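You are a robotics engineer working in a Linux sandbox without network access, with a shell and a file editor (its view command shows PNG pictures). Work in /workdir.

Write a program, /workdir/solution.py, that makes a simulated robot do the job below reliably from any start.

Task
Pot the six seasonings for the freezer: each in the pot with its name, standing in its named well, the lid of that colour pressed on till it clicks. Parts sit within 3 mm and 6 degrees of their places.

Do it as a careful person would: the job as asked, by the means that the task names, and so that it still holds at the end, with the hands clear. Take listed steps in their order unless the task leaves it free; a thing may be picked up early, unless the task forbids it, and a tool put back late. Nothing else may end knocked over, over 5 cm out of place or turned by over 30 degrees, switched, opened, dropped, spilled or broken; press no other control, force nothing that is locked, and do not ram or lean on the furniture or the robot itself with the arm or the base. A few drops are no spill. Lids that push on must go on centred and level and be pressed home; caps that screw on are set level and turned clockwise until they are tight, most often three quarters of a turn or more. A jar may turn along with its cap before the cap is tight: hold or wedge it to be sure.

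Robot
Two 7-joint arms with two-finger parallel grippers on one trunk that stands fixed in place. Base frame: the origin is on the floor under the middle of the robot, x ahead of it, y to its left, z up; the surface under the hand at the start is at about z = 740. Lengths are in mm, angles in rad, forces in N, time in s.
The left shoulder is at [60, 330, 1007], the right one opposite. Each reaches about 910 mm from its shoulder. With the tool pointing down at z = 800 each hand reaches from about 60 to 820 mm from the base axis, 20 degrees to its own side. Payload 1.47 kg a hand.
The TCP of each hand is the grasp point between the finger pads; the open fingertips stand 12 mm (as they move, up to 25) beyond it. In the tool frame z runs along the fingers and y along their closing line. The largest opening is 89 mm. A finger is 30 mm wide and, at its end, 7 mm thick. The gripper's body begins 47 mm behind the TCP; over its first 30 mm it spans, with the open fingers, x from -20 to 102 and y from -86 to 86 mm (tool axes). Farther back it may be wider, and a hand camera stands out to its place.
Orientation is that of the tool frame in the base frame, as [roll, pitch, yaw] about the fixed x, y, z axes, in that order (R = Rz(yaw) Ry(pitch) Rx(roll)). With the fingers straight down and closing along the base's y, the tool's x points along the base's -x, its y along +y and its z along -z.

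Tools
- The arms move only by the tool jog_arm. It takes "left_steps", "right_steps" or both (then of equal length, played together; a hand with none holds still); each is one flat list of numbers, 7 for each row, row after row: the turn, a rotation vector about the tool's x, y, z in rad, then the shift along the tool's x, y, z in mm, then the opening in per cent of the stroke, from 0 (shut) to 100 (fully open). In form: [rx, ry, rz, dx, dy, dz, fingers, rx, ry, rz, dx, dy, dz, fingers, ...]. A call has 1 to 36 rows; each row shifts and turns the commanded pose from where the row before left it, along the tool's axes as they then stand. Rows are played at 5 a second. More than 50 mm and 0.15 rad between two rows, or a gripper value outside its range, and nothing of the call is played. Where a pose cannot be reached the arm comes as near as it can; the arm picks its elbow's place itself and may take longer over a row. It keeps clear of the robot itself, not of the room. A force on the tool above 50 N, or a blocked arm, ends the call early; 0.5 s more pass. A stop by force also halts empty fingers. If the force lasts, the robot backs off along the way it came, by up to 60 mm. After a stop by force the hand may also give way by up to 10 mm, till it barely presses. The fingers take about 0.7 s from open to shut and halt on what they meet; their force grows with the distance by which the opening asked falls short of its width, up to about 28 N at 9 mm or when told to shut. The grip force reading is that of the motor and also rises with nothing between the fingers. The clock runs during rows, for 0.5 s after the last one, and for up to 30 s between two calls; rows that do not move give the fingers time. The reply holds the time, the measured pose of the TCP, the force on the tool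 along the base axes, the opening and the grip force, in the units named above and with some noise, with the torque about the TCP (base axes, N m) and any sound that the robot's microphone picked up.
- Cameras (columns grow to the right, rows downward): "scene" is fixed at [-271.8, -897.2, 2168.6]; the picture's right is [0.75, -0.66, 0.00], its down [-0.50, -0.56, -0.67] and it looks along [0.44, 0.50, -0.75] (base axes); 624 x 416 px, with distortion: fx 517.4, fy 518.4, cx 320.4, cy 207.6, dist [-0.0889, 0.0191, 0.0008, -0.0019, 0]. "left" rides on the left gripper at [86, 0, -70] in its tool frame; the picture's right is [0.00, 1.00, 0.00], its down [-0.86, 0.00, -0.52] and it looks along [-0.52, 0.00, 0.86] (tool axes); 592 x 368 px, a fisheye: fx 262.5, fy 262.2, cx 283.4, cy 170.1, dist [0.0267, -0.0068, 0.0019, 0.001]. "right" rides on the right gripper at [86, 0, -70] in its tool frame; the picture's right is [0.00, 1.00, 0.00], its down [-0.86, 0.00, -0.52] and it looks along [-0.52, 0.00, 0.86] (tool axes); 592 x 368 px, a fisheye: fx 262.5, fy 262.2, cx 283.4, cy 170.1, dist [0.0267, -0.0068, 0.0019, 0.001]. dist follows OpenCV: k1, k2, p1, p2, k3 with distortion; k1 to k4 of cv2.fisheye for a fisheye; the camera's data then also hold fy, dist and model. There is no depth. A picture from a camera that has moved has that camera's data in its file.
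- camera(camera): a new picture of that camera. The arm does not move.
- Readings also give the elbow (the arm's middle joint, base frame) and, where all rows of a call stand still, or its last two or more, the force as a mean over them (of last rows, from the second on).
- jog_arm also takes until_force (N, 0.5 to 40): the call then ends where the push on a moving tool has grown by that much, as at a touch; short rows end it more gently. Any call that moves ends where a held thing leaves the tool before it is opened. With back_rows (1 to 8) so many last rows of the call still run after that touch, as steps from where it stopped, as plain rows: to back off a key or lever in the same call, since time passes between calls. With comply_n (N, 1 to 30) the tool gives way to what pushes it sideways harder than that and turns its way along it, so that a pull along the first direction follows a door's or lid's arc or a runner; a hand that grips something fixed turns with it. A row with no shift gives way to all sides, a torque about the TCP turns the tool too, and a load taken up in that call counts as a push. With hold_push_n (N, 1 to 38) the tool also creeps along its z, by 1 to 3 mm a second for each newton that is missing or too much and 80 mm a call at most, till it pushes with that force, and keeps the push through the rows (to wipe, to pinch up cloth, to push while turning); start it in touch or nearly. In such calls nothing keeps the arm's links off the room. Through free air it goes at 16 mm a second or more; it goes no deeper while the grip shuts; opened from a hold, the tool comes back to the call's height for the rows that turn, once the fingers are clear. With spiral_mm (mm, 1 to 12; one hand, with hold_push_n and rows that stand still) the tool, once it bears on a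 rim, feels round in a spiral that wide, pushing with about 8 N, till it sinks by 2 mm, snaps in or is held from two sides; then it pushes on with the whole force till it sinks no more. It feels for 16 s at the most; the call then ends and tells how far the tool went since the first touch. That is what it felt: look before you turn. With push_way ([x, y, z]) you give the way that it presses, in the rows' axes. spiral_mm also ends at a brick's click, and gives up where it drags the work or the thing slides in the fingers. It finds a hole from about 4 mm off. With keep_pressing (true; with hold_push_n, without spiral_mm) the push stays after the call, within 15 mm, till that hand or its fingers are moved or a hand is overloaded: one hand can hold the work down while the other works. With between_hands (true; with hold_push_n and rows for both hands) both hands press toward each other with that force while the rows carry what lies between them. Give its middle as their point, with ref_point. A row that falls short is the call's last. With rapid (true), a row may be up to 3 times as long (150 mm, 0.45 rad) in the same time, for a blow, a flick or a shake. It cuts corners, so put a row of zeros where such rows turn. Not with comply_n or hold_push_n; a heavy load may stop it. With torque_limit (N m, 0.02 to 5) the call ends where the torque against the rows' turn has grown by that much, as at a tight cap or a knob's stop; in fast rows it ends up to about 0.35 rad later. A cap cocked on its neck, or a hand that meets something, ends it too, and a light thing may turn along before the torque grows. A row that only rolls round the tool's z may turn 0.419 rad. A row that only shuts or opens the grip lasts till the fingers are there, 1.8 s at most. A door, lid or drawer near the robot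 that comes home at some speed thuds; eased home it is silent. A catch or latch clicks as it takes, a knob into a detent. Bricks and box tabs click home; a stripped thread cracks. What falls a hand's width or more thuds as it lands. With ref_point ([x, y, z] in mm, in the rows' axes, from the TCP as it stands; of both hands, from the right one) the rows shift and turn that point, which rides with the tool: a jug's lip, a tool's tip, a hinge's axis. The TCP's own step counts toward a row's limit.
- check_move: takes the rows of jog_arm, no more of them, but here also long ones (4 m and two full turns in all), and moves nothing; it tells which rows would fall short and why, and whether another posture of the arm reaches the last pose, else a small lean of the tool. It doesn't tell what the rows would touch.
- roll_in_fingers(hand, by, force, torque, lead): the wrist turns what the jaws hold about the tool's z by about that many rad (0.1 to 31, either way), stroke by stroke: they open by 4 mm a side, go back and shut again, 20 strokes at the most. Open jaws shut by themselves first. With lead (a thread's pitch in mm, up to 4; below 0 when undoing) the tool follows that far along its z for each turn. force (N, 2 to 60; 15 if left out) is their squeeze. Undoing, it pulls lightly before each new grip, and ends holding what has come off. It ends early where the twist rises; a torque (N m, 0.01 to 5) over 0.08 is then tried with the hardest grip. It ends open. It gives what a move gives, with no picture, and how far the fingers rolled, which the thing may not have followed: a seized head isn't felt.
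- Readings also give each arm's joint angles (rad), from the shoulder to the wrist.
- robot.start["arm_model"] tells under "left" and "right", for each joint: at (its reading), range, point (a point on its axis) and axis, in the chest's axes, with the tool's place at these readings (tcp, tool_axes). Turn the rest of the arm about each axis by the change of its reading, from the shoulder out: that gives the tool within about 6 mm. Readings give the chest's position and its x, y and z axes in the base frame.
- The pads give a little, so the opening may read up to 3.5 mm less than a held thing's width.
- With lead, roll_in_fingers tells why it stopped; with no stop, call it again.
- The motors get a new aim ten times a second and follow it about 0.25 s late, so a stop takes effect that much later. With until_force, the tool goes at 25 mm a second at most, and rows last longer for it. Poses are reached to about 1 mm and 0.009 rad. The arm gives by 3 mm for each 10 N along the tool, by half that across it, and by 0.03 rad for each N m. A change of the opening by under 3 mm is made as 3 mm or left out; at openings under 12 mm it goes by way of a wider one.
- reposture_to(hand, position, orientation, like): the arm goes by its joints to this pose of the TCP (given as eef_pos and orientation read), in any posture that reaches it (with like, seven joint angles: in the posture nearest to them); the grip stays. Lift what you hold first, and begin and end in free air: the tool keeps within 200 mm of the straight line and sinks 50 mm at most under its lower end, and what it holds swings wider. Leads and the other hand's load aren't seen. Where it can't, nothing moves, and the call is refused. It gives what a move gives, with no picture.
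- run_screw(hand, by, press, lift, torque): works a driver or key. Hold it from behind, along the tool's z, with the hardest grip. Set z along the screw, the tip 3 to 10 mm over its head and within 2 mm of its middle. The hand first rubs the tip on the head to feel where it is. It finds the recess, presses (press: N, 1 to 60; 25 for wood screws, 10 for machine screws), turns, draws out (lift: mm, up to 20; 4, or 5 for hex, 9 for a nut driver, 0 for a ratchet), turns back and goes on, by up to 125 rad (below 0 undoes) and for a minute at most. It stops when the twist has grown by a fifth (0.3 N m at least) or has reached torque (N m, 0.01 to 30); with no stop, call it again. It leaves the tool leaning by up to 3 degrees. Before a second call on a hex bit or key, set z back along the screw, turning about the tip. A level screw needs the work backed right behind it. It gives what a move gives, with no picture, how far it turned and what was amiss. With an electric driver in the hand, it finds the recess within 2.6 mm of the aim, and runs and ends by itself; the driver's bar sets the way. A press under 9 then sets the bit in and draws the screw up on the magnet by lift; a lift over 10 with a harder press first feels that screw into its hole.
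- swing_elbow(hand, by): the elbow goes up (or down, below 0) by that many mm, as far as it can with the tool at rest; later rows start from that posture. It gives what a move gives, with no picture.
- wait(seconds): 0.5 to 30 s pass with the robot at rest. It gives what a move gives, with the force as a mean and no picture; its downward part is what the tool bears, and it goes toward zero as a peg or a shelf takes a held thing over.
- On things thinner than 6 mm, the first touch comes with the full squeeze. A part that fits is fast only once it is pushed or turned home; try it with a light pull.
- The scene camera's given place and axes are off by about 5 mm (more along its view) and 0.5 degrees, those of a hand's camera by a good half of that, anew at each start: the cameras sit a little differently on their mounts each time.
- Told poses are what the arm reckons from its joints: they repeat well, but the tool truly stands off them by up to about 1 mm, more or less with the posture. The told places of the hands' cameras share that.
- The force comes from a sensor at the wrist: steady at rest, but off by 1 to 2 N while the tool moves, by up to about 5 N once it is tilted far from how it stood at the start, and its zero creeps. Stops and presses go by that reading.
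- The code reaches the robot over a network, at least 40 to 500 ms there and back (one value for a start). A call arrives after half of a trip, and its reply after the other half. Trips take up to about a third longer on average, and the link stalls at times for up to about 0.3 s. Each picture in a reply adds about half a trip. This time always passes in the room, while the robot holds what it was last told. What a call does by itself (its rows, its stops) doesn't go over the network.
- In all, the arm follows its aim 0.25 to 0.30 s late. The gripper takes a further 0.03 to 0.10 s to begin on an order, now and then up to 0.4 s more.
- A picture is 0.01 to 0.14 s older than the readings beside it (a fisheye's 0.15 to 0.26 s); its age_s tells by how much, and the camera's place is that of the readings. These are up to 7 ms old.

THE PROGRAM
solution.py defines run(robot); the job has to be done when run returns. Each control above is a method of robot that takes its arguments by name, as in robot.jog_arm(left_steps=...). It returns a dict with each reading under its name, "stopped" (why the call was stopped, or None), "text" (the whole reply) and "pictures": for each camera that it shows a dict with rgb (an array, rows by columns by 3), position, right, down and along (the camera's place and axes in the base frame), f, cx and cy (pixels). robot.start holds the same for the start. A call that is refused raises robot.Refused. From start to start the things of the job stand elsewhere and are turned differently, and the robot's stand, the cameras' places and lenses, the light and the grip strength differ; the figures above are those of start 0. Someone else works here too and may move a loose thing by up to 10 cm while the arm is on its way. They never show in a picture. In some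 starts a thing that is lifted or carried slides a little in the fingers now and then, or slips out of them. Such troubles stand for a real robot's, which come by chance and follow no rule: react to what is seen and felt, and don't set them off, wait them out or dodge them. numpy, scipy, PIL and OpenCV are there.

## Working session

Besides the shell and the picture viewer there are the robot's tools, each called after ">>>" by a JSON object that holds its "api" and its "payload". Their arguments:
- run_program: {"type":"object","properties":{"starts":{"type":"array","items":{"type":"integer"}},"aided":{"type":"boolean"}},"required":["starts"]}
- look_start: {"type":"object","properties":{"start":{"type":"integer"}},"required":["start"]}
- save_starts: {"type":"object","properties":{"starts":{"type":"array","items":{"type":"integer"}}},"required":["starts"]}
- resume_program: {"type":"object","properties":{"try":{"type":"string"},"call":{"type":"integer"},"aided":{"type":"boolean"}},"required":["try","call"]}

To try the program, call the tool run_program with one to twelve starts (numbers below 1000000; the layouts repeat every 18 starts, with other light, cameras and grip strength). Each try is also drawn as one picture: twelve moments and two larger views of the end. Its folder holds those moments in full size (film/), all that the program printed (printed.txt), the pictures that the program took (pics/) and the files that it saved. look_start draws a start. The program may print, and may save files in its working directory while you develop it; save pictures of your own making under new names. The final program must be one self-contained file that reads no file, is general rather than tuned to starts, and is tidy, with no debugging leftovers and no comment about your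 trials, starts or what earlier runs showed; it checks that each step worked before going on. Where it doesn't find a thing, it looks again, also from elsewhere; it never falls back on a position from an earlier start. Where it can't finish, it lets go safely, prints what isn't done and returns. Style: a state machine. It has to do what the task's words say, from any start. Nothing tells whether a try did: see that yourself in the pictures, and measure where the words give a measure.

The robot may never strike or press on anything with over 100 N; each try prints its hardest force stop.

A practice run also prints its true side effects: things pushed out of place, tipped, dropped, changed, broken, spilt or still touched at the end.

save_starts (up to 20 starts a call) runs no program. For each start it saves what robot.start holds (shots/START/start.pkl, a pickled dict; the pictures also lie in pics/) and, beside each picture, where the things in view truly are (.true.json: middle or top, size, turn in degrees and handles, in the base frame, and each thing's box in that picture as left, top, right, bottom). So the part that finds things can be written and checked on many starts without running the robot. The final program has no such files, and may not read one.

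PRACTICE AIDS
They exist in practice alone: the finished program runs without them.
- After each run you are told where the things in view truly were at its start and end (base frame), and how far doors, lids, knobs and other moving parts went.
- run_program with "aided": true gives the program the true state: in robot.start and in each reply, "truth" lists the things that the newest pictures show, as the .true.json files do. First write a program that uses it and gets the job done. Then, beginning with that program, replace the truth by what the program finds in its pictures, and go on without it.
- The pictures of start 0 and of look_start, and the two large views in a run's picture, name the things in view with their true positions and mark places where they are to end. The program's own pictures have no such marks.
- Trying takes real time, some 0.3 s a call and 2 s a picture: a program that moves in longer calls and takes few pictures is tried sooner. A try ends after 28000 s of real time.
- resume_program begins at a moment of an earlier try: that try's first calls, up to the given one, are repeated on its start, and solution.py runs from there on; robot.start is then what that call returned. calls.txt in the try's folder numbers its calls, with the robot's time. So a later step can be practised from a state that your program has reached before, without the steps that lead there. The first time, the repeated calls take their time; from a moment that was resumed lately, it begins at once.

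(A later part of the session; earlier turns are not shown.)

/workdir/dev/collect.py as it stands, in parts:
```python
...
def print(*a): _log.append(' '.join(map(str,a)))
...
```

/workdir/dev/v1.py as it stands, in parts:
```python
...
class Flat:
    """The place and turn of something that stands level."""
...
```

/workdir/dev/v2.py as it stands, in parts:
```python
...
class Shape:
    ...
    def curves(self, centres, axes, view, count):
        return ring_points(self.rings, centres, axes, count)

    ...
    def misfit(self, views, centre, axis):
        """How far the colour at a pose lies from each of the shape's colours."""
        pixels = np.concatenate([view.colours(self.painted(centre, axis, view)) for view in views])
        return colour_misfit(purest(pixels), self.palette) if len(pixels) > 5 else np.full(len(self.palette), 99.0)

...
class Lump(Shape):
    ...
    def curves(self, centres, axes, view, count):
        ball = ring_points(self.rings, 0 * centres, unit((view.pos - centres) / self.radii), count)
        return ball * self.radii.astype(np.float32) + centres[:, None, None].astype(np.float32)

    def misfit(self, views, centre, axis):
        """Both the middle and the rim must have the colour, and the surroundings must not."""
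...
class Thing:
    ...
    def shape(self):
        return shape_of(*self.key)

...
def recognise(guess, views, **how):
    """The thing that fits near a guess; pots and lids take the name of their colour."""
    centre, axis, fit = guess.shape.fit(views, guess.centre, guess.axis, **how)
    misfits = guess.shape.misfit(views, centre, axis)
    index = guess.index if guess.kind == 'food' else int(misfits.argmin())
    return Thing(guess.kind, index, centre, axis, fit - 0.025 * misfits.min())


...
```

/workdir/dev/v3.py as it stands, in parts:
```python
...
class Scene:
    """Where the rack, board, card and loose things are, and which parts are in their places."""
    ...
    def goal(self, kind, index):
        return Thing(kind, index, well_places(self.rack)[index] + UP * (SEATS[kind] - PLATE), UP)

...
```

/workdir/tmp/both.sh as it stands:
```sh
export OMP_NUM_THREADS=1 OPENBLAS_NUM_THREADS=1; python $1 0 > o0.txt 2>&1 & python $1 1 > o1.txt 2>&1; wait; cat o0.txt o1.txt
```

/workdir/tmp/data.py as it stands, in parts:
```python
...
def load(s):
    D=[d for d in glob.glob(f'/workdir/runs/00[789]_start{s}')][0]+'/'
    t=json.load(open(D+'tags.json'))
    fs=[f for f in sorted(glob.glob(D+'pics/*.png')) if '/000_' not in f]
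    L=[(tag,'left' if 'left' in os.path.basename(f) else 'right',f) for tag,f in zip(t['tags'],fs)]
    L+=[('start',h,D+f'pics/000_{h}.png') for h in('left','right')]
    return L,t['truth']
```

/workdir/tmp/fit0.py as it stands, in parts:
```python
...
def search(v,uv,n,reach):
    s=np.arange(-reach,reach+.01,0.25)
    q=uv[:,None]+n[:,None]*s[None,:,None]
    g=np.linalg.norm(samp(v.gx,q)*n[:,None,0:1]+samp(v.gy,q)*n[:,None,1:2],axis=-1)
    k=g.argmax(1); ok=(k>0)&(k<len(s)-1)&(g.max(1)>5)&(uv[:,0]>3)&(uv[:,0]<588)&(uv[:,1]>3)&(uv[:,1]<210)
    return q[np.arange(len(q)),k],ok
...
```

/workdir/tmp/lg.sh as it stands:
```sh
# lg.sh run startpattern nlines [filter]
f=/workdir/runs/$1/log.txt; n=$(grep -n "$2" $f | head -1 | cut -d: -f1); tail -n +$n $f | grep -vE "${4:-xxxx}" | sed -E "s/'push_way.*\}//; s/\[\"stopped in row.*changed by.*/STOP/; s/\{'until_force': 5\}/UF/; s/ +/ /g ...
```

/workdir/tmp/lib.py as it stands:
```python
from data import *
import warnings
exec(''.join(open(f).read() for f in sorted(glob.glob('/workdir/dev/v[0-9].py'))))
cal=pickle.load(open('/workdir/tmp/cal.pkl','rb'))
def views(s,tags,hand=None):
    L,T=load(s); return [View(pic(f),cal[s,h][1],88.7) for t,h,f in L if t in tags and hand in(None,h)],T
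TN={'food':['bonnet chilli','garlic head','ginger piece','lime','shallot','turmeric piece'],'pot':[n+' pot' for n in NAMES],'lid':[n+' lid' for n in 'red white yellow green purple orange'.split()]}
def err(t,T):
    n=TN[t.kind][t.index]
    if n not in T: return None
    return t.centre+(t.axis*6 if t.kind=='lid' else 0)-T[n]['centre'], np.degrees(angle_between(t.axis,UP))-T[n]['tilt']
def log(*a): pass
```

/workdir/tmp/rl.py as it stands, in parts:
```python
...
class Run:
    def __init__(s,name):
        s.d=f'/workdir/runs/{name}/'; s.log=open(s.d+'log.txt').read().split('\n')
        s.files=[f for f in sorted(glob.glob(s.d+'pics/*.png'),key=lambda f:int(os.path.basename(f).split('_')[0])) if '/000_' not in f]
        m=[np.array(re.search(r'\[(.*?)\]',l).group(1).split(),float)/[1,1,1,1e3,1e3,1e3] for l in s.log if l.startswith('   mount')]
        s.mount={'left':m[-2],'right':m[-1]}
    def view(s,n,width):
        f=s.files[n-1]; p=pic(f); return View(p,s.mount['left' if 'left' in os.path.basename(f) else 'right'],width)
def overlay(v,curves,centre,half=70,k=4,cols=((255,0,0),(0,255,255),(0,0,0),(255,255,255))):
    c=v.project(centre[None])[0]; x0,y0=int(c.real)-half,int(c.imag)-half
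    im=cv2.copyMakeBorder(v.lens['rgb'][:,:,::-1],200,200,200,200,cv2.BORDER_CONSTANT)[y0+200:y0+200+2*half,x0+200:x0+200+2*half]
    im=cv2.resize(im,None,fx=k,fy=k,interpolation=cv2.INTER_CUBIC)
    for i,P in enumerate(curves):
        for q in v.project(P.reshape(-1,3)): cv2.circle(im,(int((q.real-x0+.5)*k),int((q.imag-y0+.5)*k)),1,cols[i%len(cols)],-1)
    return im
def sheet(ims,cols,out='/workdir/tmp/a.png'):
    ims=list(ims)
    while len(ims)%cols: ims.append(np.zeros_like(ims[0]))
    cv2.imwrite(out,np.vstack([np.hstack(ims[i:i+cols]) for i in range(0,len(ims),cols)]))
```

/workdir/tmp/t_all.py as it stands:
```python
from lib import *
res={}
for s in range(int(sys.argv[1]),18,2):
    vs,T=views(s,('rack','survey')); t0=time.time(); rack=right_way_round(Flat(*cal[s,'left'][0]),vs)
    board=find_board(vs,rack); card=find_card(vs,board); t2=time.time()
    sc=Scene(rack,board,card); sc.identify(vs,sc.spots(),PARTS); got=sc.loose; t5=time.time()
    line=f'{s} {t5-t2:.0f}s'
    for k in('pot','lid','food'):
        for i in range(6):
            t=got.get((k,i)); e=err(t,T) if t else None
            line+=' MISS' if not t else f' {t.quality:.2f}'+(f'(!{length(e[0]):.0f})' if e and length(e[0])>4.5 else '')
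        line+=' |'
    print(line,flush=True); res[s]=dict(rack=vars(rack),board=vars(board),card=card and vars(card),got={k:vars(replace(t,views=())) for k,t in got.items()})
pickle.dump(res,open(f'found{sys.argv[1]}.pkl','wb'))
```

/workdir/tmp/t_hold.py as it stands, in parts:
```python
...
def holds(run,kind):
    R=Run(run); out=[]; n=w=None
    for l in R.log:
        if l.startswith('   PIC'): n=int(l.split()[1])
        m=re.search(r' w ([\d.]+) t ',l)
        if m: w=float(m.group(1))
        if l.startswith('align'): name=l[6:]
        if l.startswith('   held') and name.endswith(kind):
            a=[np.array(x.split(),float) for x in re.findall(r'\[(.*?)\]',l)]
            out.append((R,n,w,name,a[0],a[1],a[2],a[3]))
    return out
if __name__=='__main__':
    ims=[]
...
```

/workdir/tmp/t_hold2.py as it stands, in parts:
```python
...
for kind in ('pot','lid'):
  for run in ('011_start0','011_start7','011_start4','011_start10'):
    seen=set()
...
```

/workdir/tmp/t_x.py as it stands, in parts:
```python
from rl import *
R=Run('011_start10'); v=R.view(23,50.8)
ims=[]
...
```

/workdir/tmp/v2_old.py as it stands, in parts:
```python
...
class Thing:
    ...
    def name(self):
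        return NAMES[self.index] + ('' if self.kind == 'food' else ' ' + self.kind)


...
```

>>> {"api": "resume_program", "payload": {"try": "011_start7", "call": 579, "aided": true}}

```text
start 7: the program ran to its end; ended at 800 s after 7 calls; force stops 0; side effects: fp lid chilli is still touched; picture: runs/014_start7/film.png
truly, at the start (base frame, mm): cold rack middle [513.0, -4.0, 768.0], turned -88.0 degrees; chilli pot middle [565.0, 190.0, 777.0], turned -7.0 degrees; garlic head middle [688.0, 18.0, 769.0], turned -91.0 degrees; ginger pot middle [469.0, 199.0, 777.0], turned 125.0 degrees; garlic pot middle [404.0, 421.0, 777.0], turned 143.0 degrees; ginger piece middle [677.0, 74.0, 761.0], turned -36.0 degrees; lime pot middle [343.0, 295.0, 766.0], turned 89.0 degrees; shallot pot middle [564.0, 370.0, 777.0], turned -1.0 degrees; bonnet chilli middle [690.0, 210.0, 766.0], turned 91.0 degrees; shallot middle [677.0, 152.0, 768.0], turned 11.0 degrees; turmeric pot middle [652.0, 370.0, 777.0], turned -125.0 degrees; turmeric piece middle [646.0, -53.0, 760.0], turned -22.0 degrees; lime middle [690.0, -229.0, 769.0], turned -11.0 degrees; red lid middle [456.0, -335.0, 766.0], turned 31.0 degrees; yellow lid middle [422.0, -220.0, 766.0], turned 165.0 degrees; green lid middle [484.0, -457.0, 760.0], turned 65.0 degrees
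truly, at the end (base frame, mm): cold rack middle [514.0, -4.0, 768.0], turned -88.0 degrees; chilli pot middle [562.0, 87.0, 794.0], turned 7.0 degrees; garlic head middle [564.0, 1.0, 789.0], turned -84.0 degrees; ginger pot middle [570.0, -89.0, 793.0], turned 110.0 degrees; garlic pot middle [566.0, -1.0, 793.0], turned 98.0 degrees; ginger piece middle [564.0, -87.0, 785.0], turned 0.0 degrees; shallot pot middle [472.0, -5.0, 793.0], turned -48.0 degrees; bonnet chilli middle [566.0, 87.0, 786.0], turned 72.0 degrees; shallot middle [470.0, -1.0, 788.0], turned -11.0 degrees; turmeric pot middle [591.0, 182.0, 777.0], turned -140.0 degrees; turmeric piece middle [646.0, -53.0, 760.0], turned -22.0 degrees; red lid middle [563.0, 88.0, 827.0], turned 78.0 degrees; yellow lid middle [570.0, -89.0, 826.0], turned 164.0 degrees; green lid middle [468.0, 83.0, 826.0], turned 124.0 degrees; white lid middle [566.0, -1.0, 826.0], turned -36.0 degrees; purple lid middle [472.0, -5.0, 826.0], turned 68.0 degrees
[788.8, [560.1, 86.5, 854.8], [-3.141, -0.019, 2.88], [0.1, 0.7, 0.0], [-0.08, 0.02, 0.02], 19.5] ['stopped in row 7 (right hand): the force on the tool changed by as much as was asked; the commanded ']
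[{'name': 'chilli pot', 'centre': [561.0, 87.0, 793.0], 'size': [56.0, 56.0, 50.0], 'yaw': 8.0, 'tilt': 0, 'foot_top_z': [768.0, 818.0]}, {'name': 'bonnet chilli', 'centre': [568.0, 87.0, 786.0], 'size': [34.0, 34.0, 27.0], 'yaw': 85.0, 'tilt': 8, 'foot_top_z': [770.0, 802.0]}, {'name': 'red lid', 'centre': [559.0, 86.0, 831.0], 'size': [58.0, 58.0, 28.0], 'yaw': 77.0, 'tilt': 4, 'foot_top_z': [814.0, 847.0]}]
[790.9, [561.7, 87.4, 853.1], [-3.141, -0.021, 2.88], [-0.9, -1.5, 10.1], [-0.21, 0.13, 0.04], 19.5] []
[{'name': 'chilli pot', 'centre': [562.0, 87.0, 793.0], 'size': [56.0, 56.0, 50.0], 'yaw': 8.0, 'tilt': 0, 'foot_top_z': [768.0, 818.0]}, {'name': 'bonnet chilli', 'centre': [569.0, 88.0, 786.0], 'size': [34.0, 34.0, 27.0], 'yaw': 85.0, 'tilt': 7, 'foot_top_z': [770.0, 802.0]}, {'name': 'red lid', 'centre': [561.0, 87.0, 829.0], 'size': [58.0, 58.0, 28.0], 'yaw': 78.0, 'tilt': 7, 'foot_top_z': [811.0, 847.0]}]
[792.9, [562.3, 87.3, 852.3], [3.138, -0.012, 2.878], [-2.4, -3.2, 25.7], [-0.25, 0.14, 0.05], 19.5] []
[{'name': 'chilli pot', 'centre': [562.0, 87.0, 793.0], 'size': [56.0, 56.0, 50.0], 'yaw': 8.0, 'tilt': 0, 'foot_top_z': [767.0, 818.0]}, {'name': 'bonnet chilli', 'centre': [569.0, 88.0, 786.0], 'size': [34.0, 34.0, 27.0], 'yaw': 85.0, 'tilt': 7, 'foot_top_z': [770.0, 802.0]}, {'name': 'red lid', 'centre': [561.0, 87.0, 829.0], 'size': [58.0, 58.0, 28.0], 'yaw': 78.0, 'tilt': 7, 'foot_top_z': [811.0, 847.0]}]
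[799.1, [563.5, 87.8, 849.2], [3.138, -0.01, 2.879], [-1.1, -1.7, 1.3], [-0.19, 0.12, 0.03], 19.5] ['the right tool went since the first touch: [0.9, 0.3, -2.7]', 'heard: snap', 'stopped in row 4 (right hand): it sank and bears again, or is held from two sides; the commanded pos']
[{'name': 'chilli pot', 'centre': [562.0, 87.0, 794.0], 'size': [56.0, 56.0, 50.0], 'yaw': 7.0, 'tilt': 1, 'foot_top_z': [768.0, 819.0]}, {'name': 'bonnet chilli', 'centre': [566.0, 87.0, 786.0], 'size': [34.0, 34.0, 27.0], 'yaw': 72.0, 'tilt': 1, 'foot_top_z': [772.0, 800.0]}, {'name': 'red lid', 'centre': [563.0, 88.0, 827.0], 'size': [58.0, 58.0, 28.0], 'yaw': 78.0, 'tilt': 1, 'foot_top_z': [812.0, 841.0]}]
```

```bash
cd /workdir && bash tmp/lg.sh 011_start4 '^approach ginger lid' 34 | cut -c1-220; echo; bash tmp/lg.sh 011_start7 '^approach lime pot' 60 | cut -c1-330
```

```text
approach ginger lid
 plan right 0.5 True [ 369.4 -256. 787.99] [ 0.01 -0.02 -1. ] 4.16
 jog right 20 {} [ 368.77 -254.74 862.98] err [-0.27 -0.66 2.12] F [-0.2, 0.4, -0.5] w 39.6 t 581.2 []
 PIC 64 cpu 87
 alone ginger lid [ 368.9 -256.2 760.2] tilt 1 q 0.72 <err [-0.1 0.7 0.2] tilt 0> joint ginger lid [ 369.4 -256.3 760.6] tilt 0 q 1.00 <err [0.4 0.7 0.6] tilt 0>
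grasp ginger lid
 plan right 0.2 True [ 369.32 -256.3 787.97] [ 0. -0. -1.] 4.16
 jog right 2 {} [ 369.19 -256.17 862.97] err [ 1.01 0.67 -0.37] F [-0.2, 0.5, -0.9] w 39.6 t 584.0 []
 jog right 10 UF [ 369.32 -256.3 787.97] err [-0.42 -0. 0.43] F [-0.2, 0.4, -0.3] w 39.6 t 588.4 []
 jog right 2 {} [ 368.9 -256.3 788.4] err [0.1 0. 0.1] F [-0.2, 0.5, -0.5] w 0.0 t 590.0 []
 jog right 2 {} [ 368.9 -256.3 788.4] err [0.1 0.1 0.1] F [-0.3, 0.3, -0.4] w 38.9 t 591.6 []
!! the fingers did not shut on it
recover ginger lid
 jog right 4 {} [ 368.9 -256.3 890. ] err [ 0.6 -0.1 -0.3] F [-0.1, 0.5, -0.8] w 38.9 t 593.2 []
search_near ginger lid
 jog right 2 {} [ 368.9 -256.3 890. ] err [ 0.8 -0.2 -0.1] F [-0.1, 0.7, -0.7] w 88.8 t 594.9 []
 jog right 23 {} [ 312.59 -234.63 930. ] err [ 1.11 0.03 -0.4 ] F [-0.1, 0.2, -0.5] w 88.8 t 601.0 []
 PIC 65 cpu 88
 jog right 13 {} [ 367.13 -199.8 920. ] err [-0.43 0.5 -0.6 ] F [-0.4, 0.1, -0.3] w 88.8 t 605.5 []
 PIC 66 cpu 88
 jog right 14 {} [ 387.13 -259.8 930. ] err [ 0.17 -0.3 0. ] F [-0.4, 0.2, -0.2] w 88.8 t 610.3 []
 PIC 67 cpu 88
 found ginger lid [ 412.2 -322.6 761.5] tilt 0 q 0.98 <err [0.2 1.5 1.5] tilt 0>
approach ginger lid
 plan right 0.0 True [ 412.18 -322.44 788.89] [ 0. -0. -1.] 4.47
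 jog right 5 {} [ 412.03 -322.08 863.88] err [-0.73 0.28 0.22] F [-0.4, 0.4, -0.2] w 38.9 t 613.8 []
 PIC 68 cpu 89
 alone ginger lid [ 412. -322.6 759.9] tilt 2 q 0.73 <err [ 0. 1.2 -0.1] tilt 0> joint ginger lid [ 412.2 -322.9 760.8] tilt 1 q 0.94 <err [0.2 1.1 0.8] tilt 0>
grasp ginger lid
 plan right 0.0 True [ 412.36 -323.06 788.19] [-0.01 0.01 -1. ] 4.47
 jog right 2 {} [ 412.85 -323.61 863.18] err [-0.35 -0.09 -0.38] F [-0.5, 0.6, 0.0] w 38.9 t 616.5 []
 jog right 10 UF [ 412.36 -323.06 788.19] err [-0.96 -0.04 0.51] F [-0.4, 0.4, -0.4] w 38.9 t 621.0 []
 jog right 2 {} [ 411.4 -323.1 788.7] err [0. 0. 0.] F [-0.4, 0.4, -0.5] w 19.7 t 622.4 []
carry ginger lid

approach lime pot
 plan left 36.0 False [318.42 296.88 766.8 ] [-0.02 -0.05 -1. ] 3.22
 jog left 18 {} [319.72 300.64 841.69] err [-2.12 -0.54 -0.69] F [0.5, 0.1, -0.3] w 74.1 t 340.8 []
 PIC 40 cpu 67
 alone lime pot [342.5 294.6 766.5] tilt 85 q 0.39 <err [-0.5 -0.4 0.5] tilt 87> joint lime pot [343. 294.8 767.3] tilt 85 q 0.29 <err [-0. -0.2 1.3] tilt 87>
grasp lime pot
 plan left 14.5 True [319.54 296.18 768.54] [ 0.87 -0.08 -0.49] 3.25
 check left [0.105, -0.538, -0.026, 2.929, 0.058, 0.761, -0.005] left hand would fall short: row 4, 5, 6, 7, 8, 9, 10 (row 4: joint 2, 4 at its end (1 is at the shoulder); short by 17.0 mm and 0.314 rad; no clear posture reaches t
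 jog left 3 {} [317.6 300.1 915. ] err [-0.4 -0.9 -0.5] F [0.5, 0.1, -0.4] w 74.1 t 344.2 []
 reposture left [317.2 299.2 914.5] err [-0.2 -0.1 0.3] [-0.29, -0.749, 0.351, 2.784, 0.318, 1.114, -0.222] []
 check left [-0.29, -0.749, 0.351, 2.784, 0.318, 1.114, -0.222] left hand would fall short: row 2, 3, 4, 5, 6, 7, 8 (row 2: joint 2, 4 at its end (1 is at the shoulder); short by 17.0 mm and 0.262 rad; no clear posture reaches the
!! it found no way there; nothing moved
recover lime pot
search_near lime pot
 jog left 2 {} [317.2 299.2 914.5] err [-0.2 -0.1 0.3] F [0.1, 0.1, -0.3] w 88.9 t 348.3 []
 jog left 17 {} [329.58 314.9 930. ] err [0.42 0. 0.3 ] F [0.2, 0.1, -0.5] w 88.9 t 353.2 []
 PIC 41 cpu 68
 jog left 13 {} [340.86 282.35 920. ] err [ 0.64 -0.15 0.4 ] F [0.3, 0.1, -0.4] w 88.9 t 357.8 []
 PIC 42 cpu 68
 jog left 14 {} [360.86 342.35 930. ] err [ 0.54 -0.65 1.2 ] F [0.2, -0.3, 0.0] w 88.9 t 362.5 []
 PIC 43 cpu 68
 found lime pot [342.8 294.8 767.7] tilt 87 q 0.31 <err [-0.2 -0.2 1.7] tilt 87>
approach lime pot
 plan left 35.8 False [317.89 296.04 766.66] [-0. -0.05 -1. ] 3.22
 jog left 12 {} [318.23 299.99 841.56] err [-1.03 1.01 -0.06] F [0.1, -0.2, -0.3] w 74.1 t 368.7 []
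 PIC 44 cpu 70
 alone lime pot [342.1 294.3 766.2] tilt 85 q 0.37 <err [-0.9 -0.7 0.2] tilt 87> joint lime pot [342.6 294.5 767.1] tilt 86 q 0.33 <err [-0.4 -0.5 1.1] tilt 87>
grasp lime pot
 plan left 29.5 True [318.84 295.85 768.3 ] [ 0.87 -0.07 -0.49] 3.25
 check left [-0.237, -0.576, 0.361, 2.925, 0.354, 0.794, -0.234] left hand would fall short: row 4, 5, 6, 7, 8, 9, 10 (row 4: joint 2, 4 at its end (1 is at the shoulder); short by 18.0 mm and 0.314 rad; no clear posture reaches t
 jog left 3 {} [317.2 301. 915. ] err [ 0.1 0.4 -0.7] F [0.3, 0.1, -0.5] w 74.1 t 372.1 []
 reposture left [317.2 301. 915. ] err [-0.1 0.3 0.3] [-0.298, -0.761, 0.349, 2.793, 0.325, 1.108, -0.243] []
 check left [-0.298, -0.761, 0.349, 2.793, 0.325, 1.108, -0.243] left hand would fall short: row 2, 3, 4, 5, 6, 7, 8 (row 2: the arm would meet the robot's body; short by 21.0 mm and 0.367 rad; no clear posture reaches the last po
!! it found no way there; nothing moved
recover lime pot
search_near lime pot
 jog left 2 {} [317.2 301. 915. ] err [-0.2 0.1 0.2] F [0.3, -0.1, -0.3] w 88.9 t 375.8 []
 jog left 14 {} [321.81 263.99 930. ] err [0.19 0.21 0.4 ] F [0.4, 0.3, -0.4] w 88.9 t 380.1 []
 PIC 45 cpu 70
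 jog left 13 {} [340.33 238.19 920. ] err [-0.13 -0.19 0.9 ] F [0.2, 0.2, -0.5] w 88.9 t 384.6 []
 PIC 46 cpu 71
 jog left 14 {} [360.33 298.19 930. ] err [-0.03 0.31 0.7 ] F [0.4, 0.0, -0.6] w 88.9 t 389.2 []
 PIC 47 cpu 71
 found lime pot [342.7 294.9 767.3] tilt 86 q 0.31 <err [-0.3 -0.1 1.3] tilt 87>
approach lime pot
 plan left 36.7 False [317.73 296.49 767.41] [-0.02 -0.07 -1. ] 3.21
 jog left 16 {} [319.59 301.52 842.21] err [-0.79 -0.02 1.39] F [0.3, 0.0, -0.3] w 74.1 t 396.6 []
 PIC 48 cpu 73
 alone lime pot [342.3 294.2 766.6] tilt 85 q 0.39 <err [-0.7 -0.8 0.6] tilt 87> joint lime pot [342.6 294.6 767.2] tilt 85 q 0.33 <err [-0.4 -0.4 1.2] tilt 87>
grasp lime pot
 plan left 35.1 False [317.7 295.95 767.34] [-0.04 -0.06 -1. ] 3.22
 jog left 2 {} [320.51 300.28 842.16] err [ 0.39 0.22 -0.76] F [0.4, -0.1, -0.5] w 74.1 t 399.6 []
 jog left 10 UF [317.7 295.95 767.34] err [ 0.5 -0.55 -0.64] F [0.2, 0.3, -0.1] w 74.1 t 404.1 []
 jog left 2 {} [318.2 295.4 766.7] err [0.1 0.1 0.5] F [0.2, 0.1, -0.1] w 53.6 t 405.8 []
carry lime pot
 plan 25.3 False [454.14 180.67 805.9 ] [ 0.79 0.21 -0.57] 0.62
 jog left 27 {} [454.14 180.67 890. ] err [ 0.06 0.43 -0.1 ] F [1.1, 0.5, -1.3] w 53.6 t 412.8 []
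align lime pot
 PIC 49 cpu 74
 held [24.34 -0. -0.81] [-1. -0. -0.06] -> [27.55 0.39 -0.54] [-1. -0. 0.03] lime pot [437.7 176.8 868.3] tilt 37 q 0.10 <err [-2.3 -0.2 -0.7] tilt 34> [35. 33. 21. 6. 35. 30.]
```

```bash
cd /workdir && (cd tmp && timeout 500 bash both.sh t_all.py > /dev/null 2>&1; tail -n 12 o0.txt o1.txt | cut -c1-200); grep -h "^   verify" runs/011_*/log.txt | grep -vE "pot|lid" | cut -c1-150
```

```text
==> o0.txt <==
0 18s 0.55 0.49 0.55 0.64 0.67 0.60 | 0.94 0.96 0.79 0.88(!5) 0.72 0.85 | 0.68 0.55 0.57 0.66 0.57(!6) 0.67 |
2 22s 0.59 0.50 0.58 0.68 0.69 0.59 | 0.95 1.08 0.83 1.03 0.78 1.01 | 0.68 0.66 0.58 0.66 0.61 0.40 |
4 16s 0.60 0.58 0.54 0.69 0.53 0.60 | 0.90 0.96 1.02 0.90 0.81 0.96 | 0.69 0.69 0.50 0.68 0.62 0.69 |
6 22s 0.58 0.51 0.59 0.46 0.63 0.53 | 0.73 1.01 0.95 0.89 0.92 0.88 | 0.68 0.65 0.52 0.66 0.58(!5) 0.44 |
8 25s 0.61 0.48 0.51 0.66 0.55 0.54 | 0.92 0.85 0.88 0.88 0.66 0.86 | 0.68 0.67 0.54 0.66 0.62 0.51 |
10 16s 0.58 0.54 0.55 0.61 0.61 0.54 | 0.65 0.70 0.72 0.87 0.73 0.89 | 0.67 0.58 0.59 0.67 0.63(!5) 0.65 |
12 13s 0.67 0.57 0.63 0.60 0.72 0.67 | 0.85 0.87 0.85 0.88 0.84 0.85 | 0.68 0.65 0.60 0.65 0.65 0.67 |
14 16s 0.58 0.51 0.58 0.64 0.69 0.62 | 0.97 0.93 0.94 0.88 1.00 0.90 | 0.69 0.55(!5) 0.58 0.66 0.58(!5) 0.68 |
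16 23s 0.61 0.42 0.59 0.65 0.65 0.61 | 0.95 0.94 0.92 0.98 0.92 0.79 | 0.67 0.63 0.65 0.66 0.64 0.67 |

==> o1.txt <==
1 12s 0.60 0.57 0.52 0.65 0.57 0.63 | 0.90 0.86 0.83 0.72 0.70 0.86 | 0.69 0.62(!6) 0.45 0.67 0.66 0.66 |
3 14s 0.58 0.52 0.52 0.62 0.56 0.60 | 0.71 0.97 0.97 0.82 0.84 0.78 | 0.66 0.67 0.53 0.67 0.64 0.61 |
5 17s 0.60 0.53 0.57 0.63 0.59 0.54 | 1.03 1.07 0.99 1.02 1.06 0.96 | 0.69 0.66 0.60 0.68 0.66 0.42 |
7 22s 0.68 0.60 0.63 0.34 0.64 0.64 | 0.93 0.91 0.87 0.79 1.02 0.83 | 0.68 0.54 0.65 0.67 0.64 0.61 |
9 22s 0.61 0.37 0.55 0.63 0.65 0.59 | 0.96 1.00 0.86 0.94 0.88 0.87 | 0.68 0.64 0.59 0.68 0.66 0.68 |
11 34s 0.56 0.47 0.56 0.61 0.51 0.56 | 0.93 0.85 0.69 0.89 0.95 0.72 | 0.67 0.53 0.58 0.58 0.52(!5) 0.68 |
13 25s 0.50 0.45 0.51 0.56 0.50 0.59 | 0.83 0.95 0.92 0.85 0.72 0.89 | 0.69 0.55 0.53 0.66 0.58(!5) 0.56 |
15 21s 0.64 0.58 0.62 0.57 0.44 0.66 | 0.98 0.86 0.88 1.02 0.91 0.92 | 0.69 0.57 0.58 0.68 0.63 0.68 |
17 26s 0.59 0.47 0.53 0.60 0.59 0.53 | 1.01 0.89 0.88 0.91 0.98 0.93 | 0.69 0.69 0.55 0.69 0.60(!5) 0.56 |
   verify lime [438.2 127.6 784.6] tilt 0 q 0.70 <err [ 2.2 -1.4 -3.4] tilt 16> [-2.45 -1.77 -1.39] [0.]
   verify chilli [530.5 134.  786.4] tilt 0 q 0.70 <err [1.5 1.  0.4] tilt 0> [-4.28  0.39  0.35] [1.]
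   verify ginger [535.9 -45.8 784.3] tilt 0 q 0.61 <err [-1.1 -1.8  3.3] tilt 10> [-4.98 -4.22 -1.72] [0.]
   verify garlic [537.   47.  786.9] tilt 0 q 0.62 <err [-0.  -1.  -2.1] tilt 0> [-1.65  2.98  0.94] [2.]
   verify turmeric [455.4 -46.7 785.2] tilt 0 q 0.59 <err [1.4 1.3 5.2] tilt 4> [ 8.45  0.32 -0.8 ] [2.]
   verify chilli [590.6 186.2 783.1] tilt 0 q 0.70 <err [ 0.6  1.2 -4.9] tilt 70> [-2.1   6.8  -2.87] [1.]
   verify shallot [499.3  97.4 782.8] tilt 0 q 0.70 <err [-0.7  2.4 -5.2] tilt 15> [ 1.83  5.21 -3.21] [1.]
   verify lime [499.1 179.  783.4] tilt 0 q 0.70 <err [ 3.1 -0.  -5.6] tilt 21> [ 1.74 -0.69 -2.59] [3.]
   verify garlic [595.4  92.9 788.7] tilt 0 q 0.64 <err [-0.6  0.9 -0.3] tilt 0> [5.62 2.36 2.67] [1.]
   verify ginger [596.3   9.3 784.5] tilt 0 q 0.52 <err [ 0.3  2.3 -1.5] tilt 60> [ 6.18  6.17 -1.53] [1.]
   verify turmeric [500.5   7.1 788.6] tilt 0 q 0.63 <err [ 4.5 -1.9  8.6] tilt 4> [4.46 2.56 2.56] [2.]
   verify chilli [488.6  17.4 785.8] tilt 0 q 0.70 <err [ 1.6  1.4 -0.2] tilt 0> [-1.36  0.9  -0.2 ] [0.]
   verify shallot [393.1 -74.5 783.9] tilt 0 q 0.70 <err [ 2.1  1.5 -4.1] tilt 17> [-4.33 -1.04 -2.14] [0.]
   verify lime [396.1  21.2 787.7] tilt 0 q 0.70 <err [ 1.1  0.2 -1.3] tilt 45> [1.51 5.24 1.74] [1.]
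   verify garlic [492.8 -64.3 785.2] tilt 0 q 0.54 <err [ 2.8  2.7 -5.8] tilt 33> [ 2.34  6.23 -0.76] [3.]
   verify turmeric [ 404.6 -161.4  787.5] tilt 0 q 0.50 <err [-2.4 -0.4  7.5] tilt 4> [ 6.59 -0.18  1.52] [1.]
   verify ginger [ 488.  -152.7  787.7] tilt 0 q 0.66 <err [2.  1.3 4.7] tilt 11> [-4.45  6.41  1.73] [2.]
   verify lime [468.8  85.5 787.9] tilt 0 q 0.70 <err [-1.2 -0.5 -1.1] tilt 47> [2.97 3.43 1.94] [0.]
   verify shallot [469.1  -1.4 782.1] tilt 0 q 0.70 <err [ 0.1  0.6 -5.9] tilt 15> [-1.14  4.77 -3.88] [0.]
   verify chilli [568.4  88.3 785.9] tilt 0 q 0.70 <err [-0.6  1.3 -0.1] tilt 10> [ 7.86  2.12 -0.1 ] [0.]
   verify garlic [565.4   2.9 786.7] tilt 0 q 0.47 <err [-0.6 -1.1 -3.3] tilt 11> [1.33 5.92 0.73] [7.]
   verify ginger [562.5 -93.1 787.8] tilt 0 q 0.45 <err [ 0.5 -6.1  2.8] tilt 77> [-4.82 -2.91  1.8 ] [13.]
```

```bash
cd /workdir/tmp && cat > t_ver.py <<'E'
from rl import *
def verifies(run):
    R=Run(run); out=[]; n=w=rack=None
    for l in R.log:
        if l.startswith('   PIC'): n=int(l.split()[1])
        m=re.search(r' w ([\d.]+) t ',l)
        if m: w=float(m.group(1))
        if l.startswith('   rack'): a=np.array(re.findall(r'\[(.*?)\]',l)[0].split(),float); rack=Flat(a[0],a[1],np.radians(a[2]))
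        if l.startswith('verify'): name=l[7:].split()
        if l.startswith('   verify'): out.append((R.view(n,w),name[1] if len(name)>1 else 'food',NAMES.index(name[0]),rack))
    return out
if __name__=='__main__':
  ims=[]
  for run in ('011_start0','011_start7','011_start4','011_start10'):
    for v,kind,i,rack in verifies(run):
        if kind=='lid': continue
        g=Scene(rack,None,None).goal('food',i)
        s=recognise(g,[v]); print(run,kind,NAMES[i],round(s.quality,2),s.centre-g.centre,g.shape.misfit([v],s.centre,UP).round())
        if kind=='food' or run=='011_start4': ims.append(overlay(v,[g.shape.curves(s.centre[None],UP[None],v,24)],g.centre+15*UP,60,2))
  sheet(ims,7)
  import json
  print({t['name']:t['size'] for t in json.load(open(glob.glob('/workdir/shots/0/**/*scene.true.json',recursive=True)[0]))})
E
python t_ver.py | sort -k2,3
```

```text
011_start0 food chilli 0.68 [-4.3   0.39  0.38] [1.]
011_start10 food chilli 0.69 [-2.11  6.8  -2.88] [1.]
011_start4 food chilli 0.7 [-1.38  0.9  -0.24] [0.]
011_start7 food chilli 0.69 [ 7.87  2.13 -0.16] [0.]
011_start0 food garlic 0.56 [-1.63  2.97  0.98] [2.]
011_start10 food garlic 0.61 [5.59 2.42 2.86] [1.]
011_start4 food garlic 0.48 [ 2.32  6.21 -0.74] [3.]
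011_start7 food garlic 0.29 [1.33 5.93 0.69] [7.]
011_start0 food ginger 0.6 [-4.98 -4.19 -1.69] [0.]
011_start10 food ginger 0.51 [ 6.26  6.19 -1.5 ] [1.]
011_start4 food ginger 0.62 [-4.46  6.42  1.77] [2.]
011_start7 food ginger 0.13 [-4.89 -2.8   1.64] [13.]
011_start0 food lime 0.69 [-2.39 -1.77 -1.42] [0.]
011_start10 food lime 0.63 [ 1.73 -0.71 -2.56] [3.]
011_start4 food lime 0.66 [1.56 5.21 1.57] [1.]
011_start7 food lime 0.69 [2.98 3.41 1.9 ] [0.]
011_start10 food shallot 0.69 [ 1.84  5.2  -3.24] [1.]
011_start4 food shallot 0.69 [-4.35 -1.04 -2.08] [0.]
011_start7 food shallot 0.69 [-1.15  4.77 -3.87] [0.]
011_start0 food turmeric 0.54 [ 8.49  0.35 -0.69] [2.]
011_start10 food turmeric 0.59 [4.36 2.65 2.35] [2.]
011_start4 food turmeric 0.48 [ 6.58 -0.19  1.52] [1.]
011_start0 pot chilli -0.87 [ 1.08 -2.05 -0.29] [53.]
011_start10 pot chilli -0.82 [ 1.77 -1.48 -1.26] [48.]
011_start4 pot chilli -0.81 [ 0.21  1.41 -2.57] [48.]
011_start7 pot chilli -0.88 [ 1.33 -2.37  0.04] [53.]
011_start0 pot garlic 0.03 [ 0.5  -1.34 -3.48] [9.]
011_start10 pot garlic -0.11 [ 8.06 -3.    3.45] [16.]
011_start4 pot garlic 0.26 [-3.31 -4.71  3.09] [4.]
011_start7 pot garlic 0.21 [-2.52  1.63  0.41] [9.]
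011_start0 pot ginger -0.15 [-0.73 -5.78  1.62] [21.]
011_start10 pot ginger -0.19 [ 2.87  2.51 -5.29] [23.]
011_start4 pot ginger -0.3 [-3.91  4.14  1.59] [21.]
011_start7 pot ginger -0.18 [ 7.21 -3.72  0.77] [19.]
011_start0 pot lime -0.41 [-2.18 -3.56  2.2 ] [31.]
011_start10 pot lime -0.5 [-3.2  -5.37  2.91] [36.]
011_start4 pot lime -0.45 [-5.83 -0.73  3.95] [34.]
011_start7 pot lime -0.38 [5.44 1.38 2.69] [30.]
011_start10 pot shallot -0.22 [-2.14 -6.06  1.92] [25.]
011_start4 pot shallot -0.2 [-2.83 -3.77  3.59] [22.]
011_start7 pot shallot -0.28 [-3.05 -1.86  0.72] [27.]
011_start0 pot turmeric -0.7 [ 0.87 -6.56  3.28] [42.]
011_start10 pot turmeric -0.81 [-4.69  7.14  0.43] [46.]
011_start4 pot turmeric -0.55 [-2.57  5.89  3.1 ] [39.]Traceback (most recent call last):
  File "/workdir/tmp/t_ver.py", line 22, in <module>
    print({t['name']:t['size'] for t in json.load(open(glob.glob('/workdir/shots/0/**/*scene.true.json',recursive=True)[0]))})
           ~^^^^^^^^
TypeError: string indices must be integers, not 'str'
```

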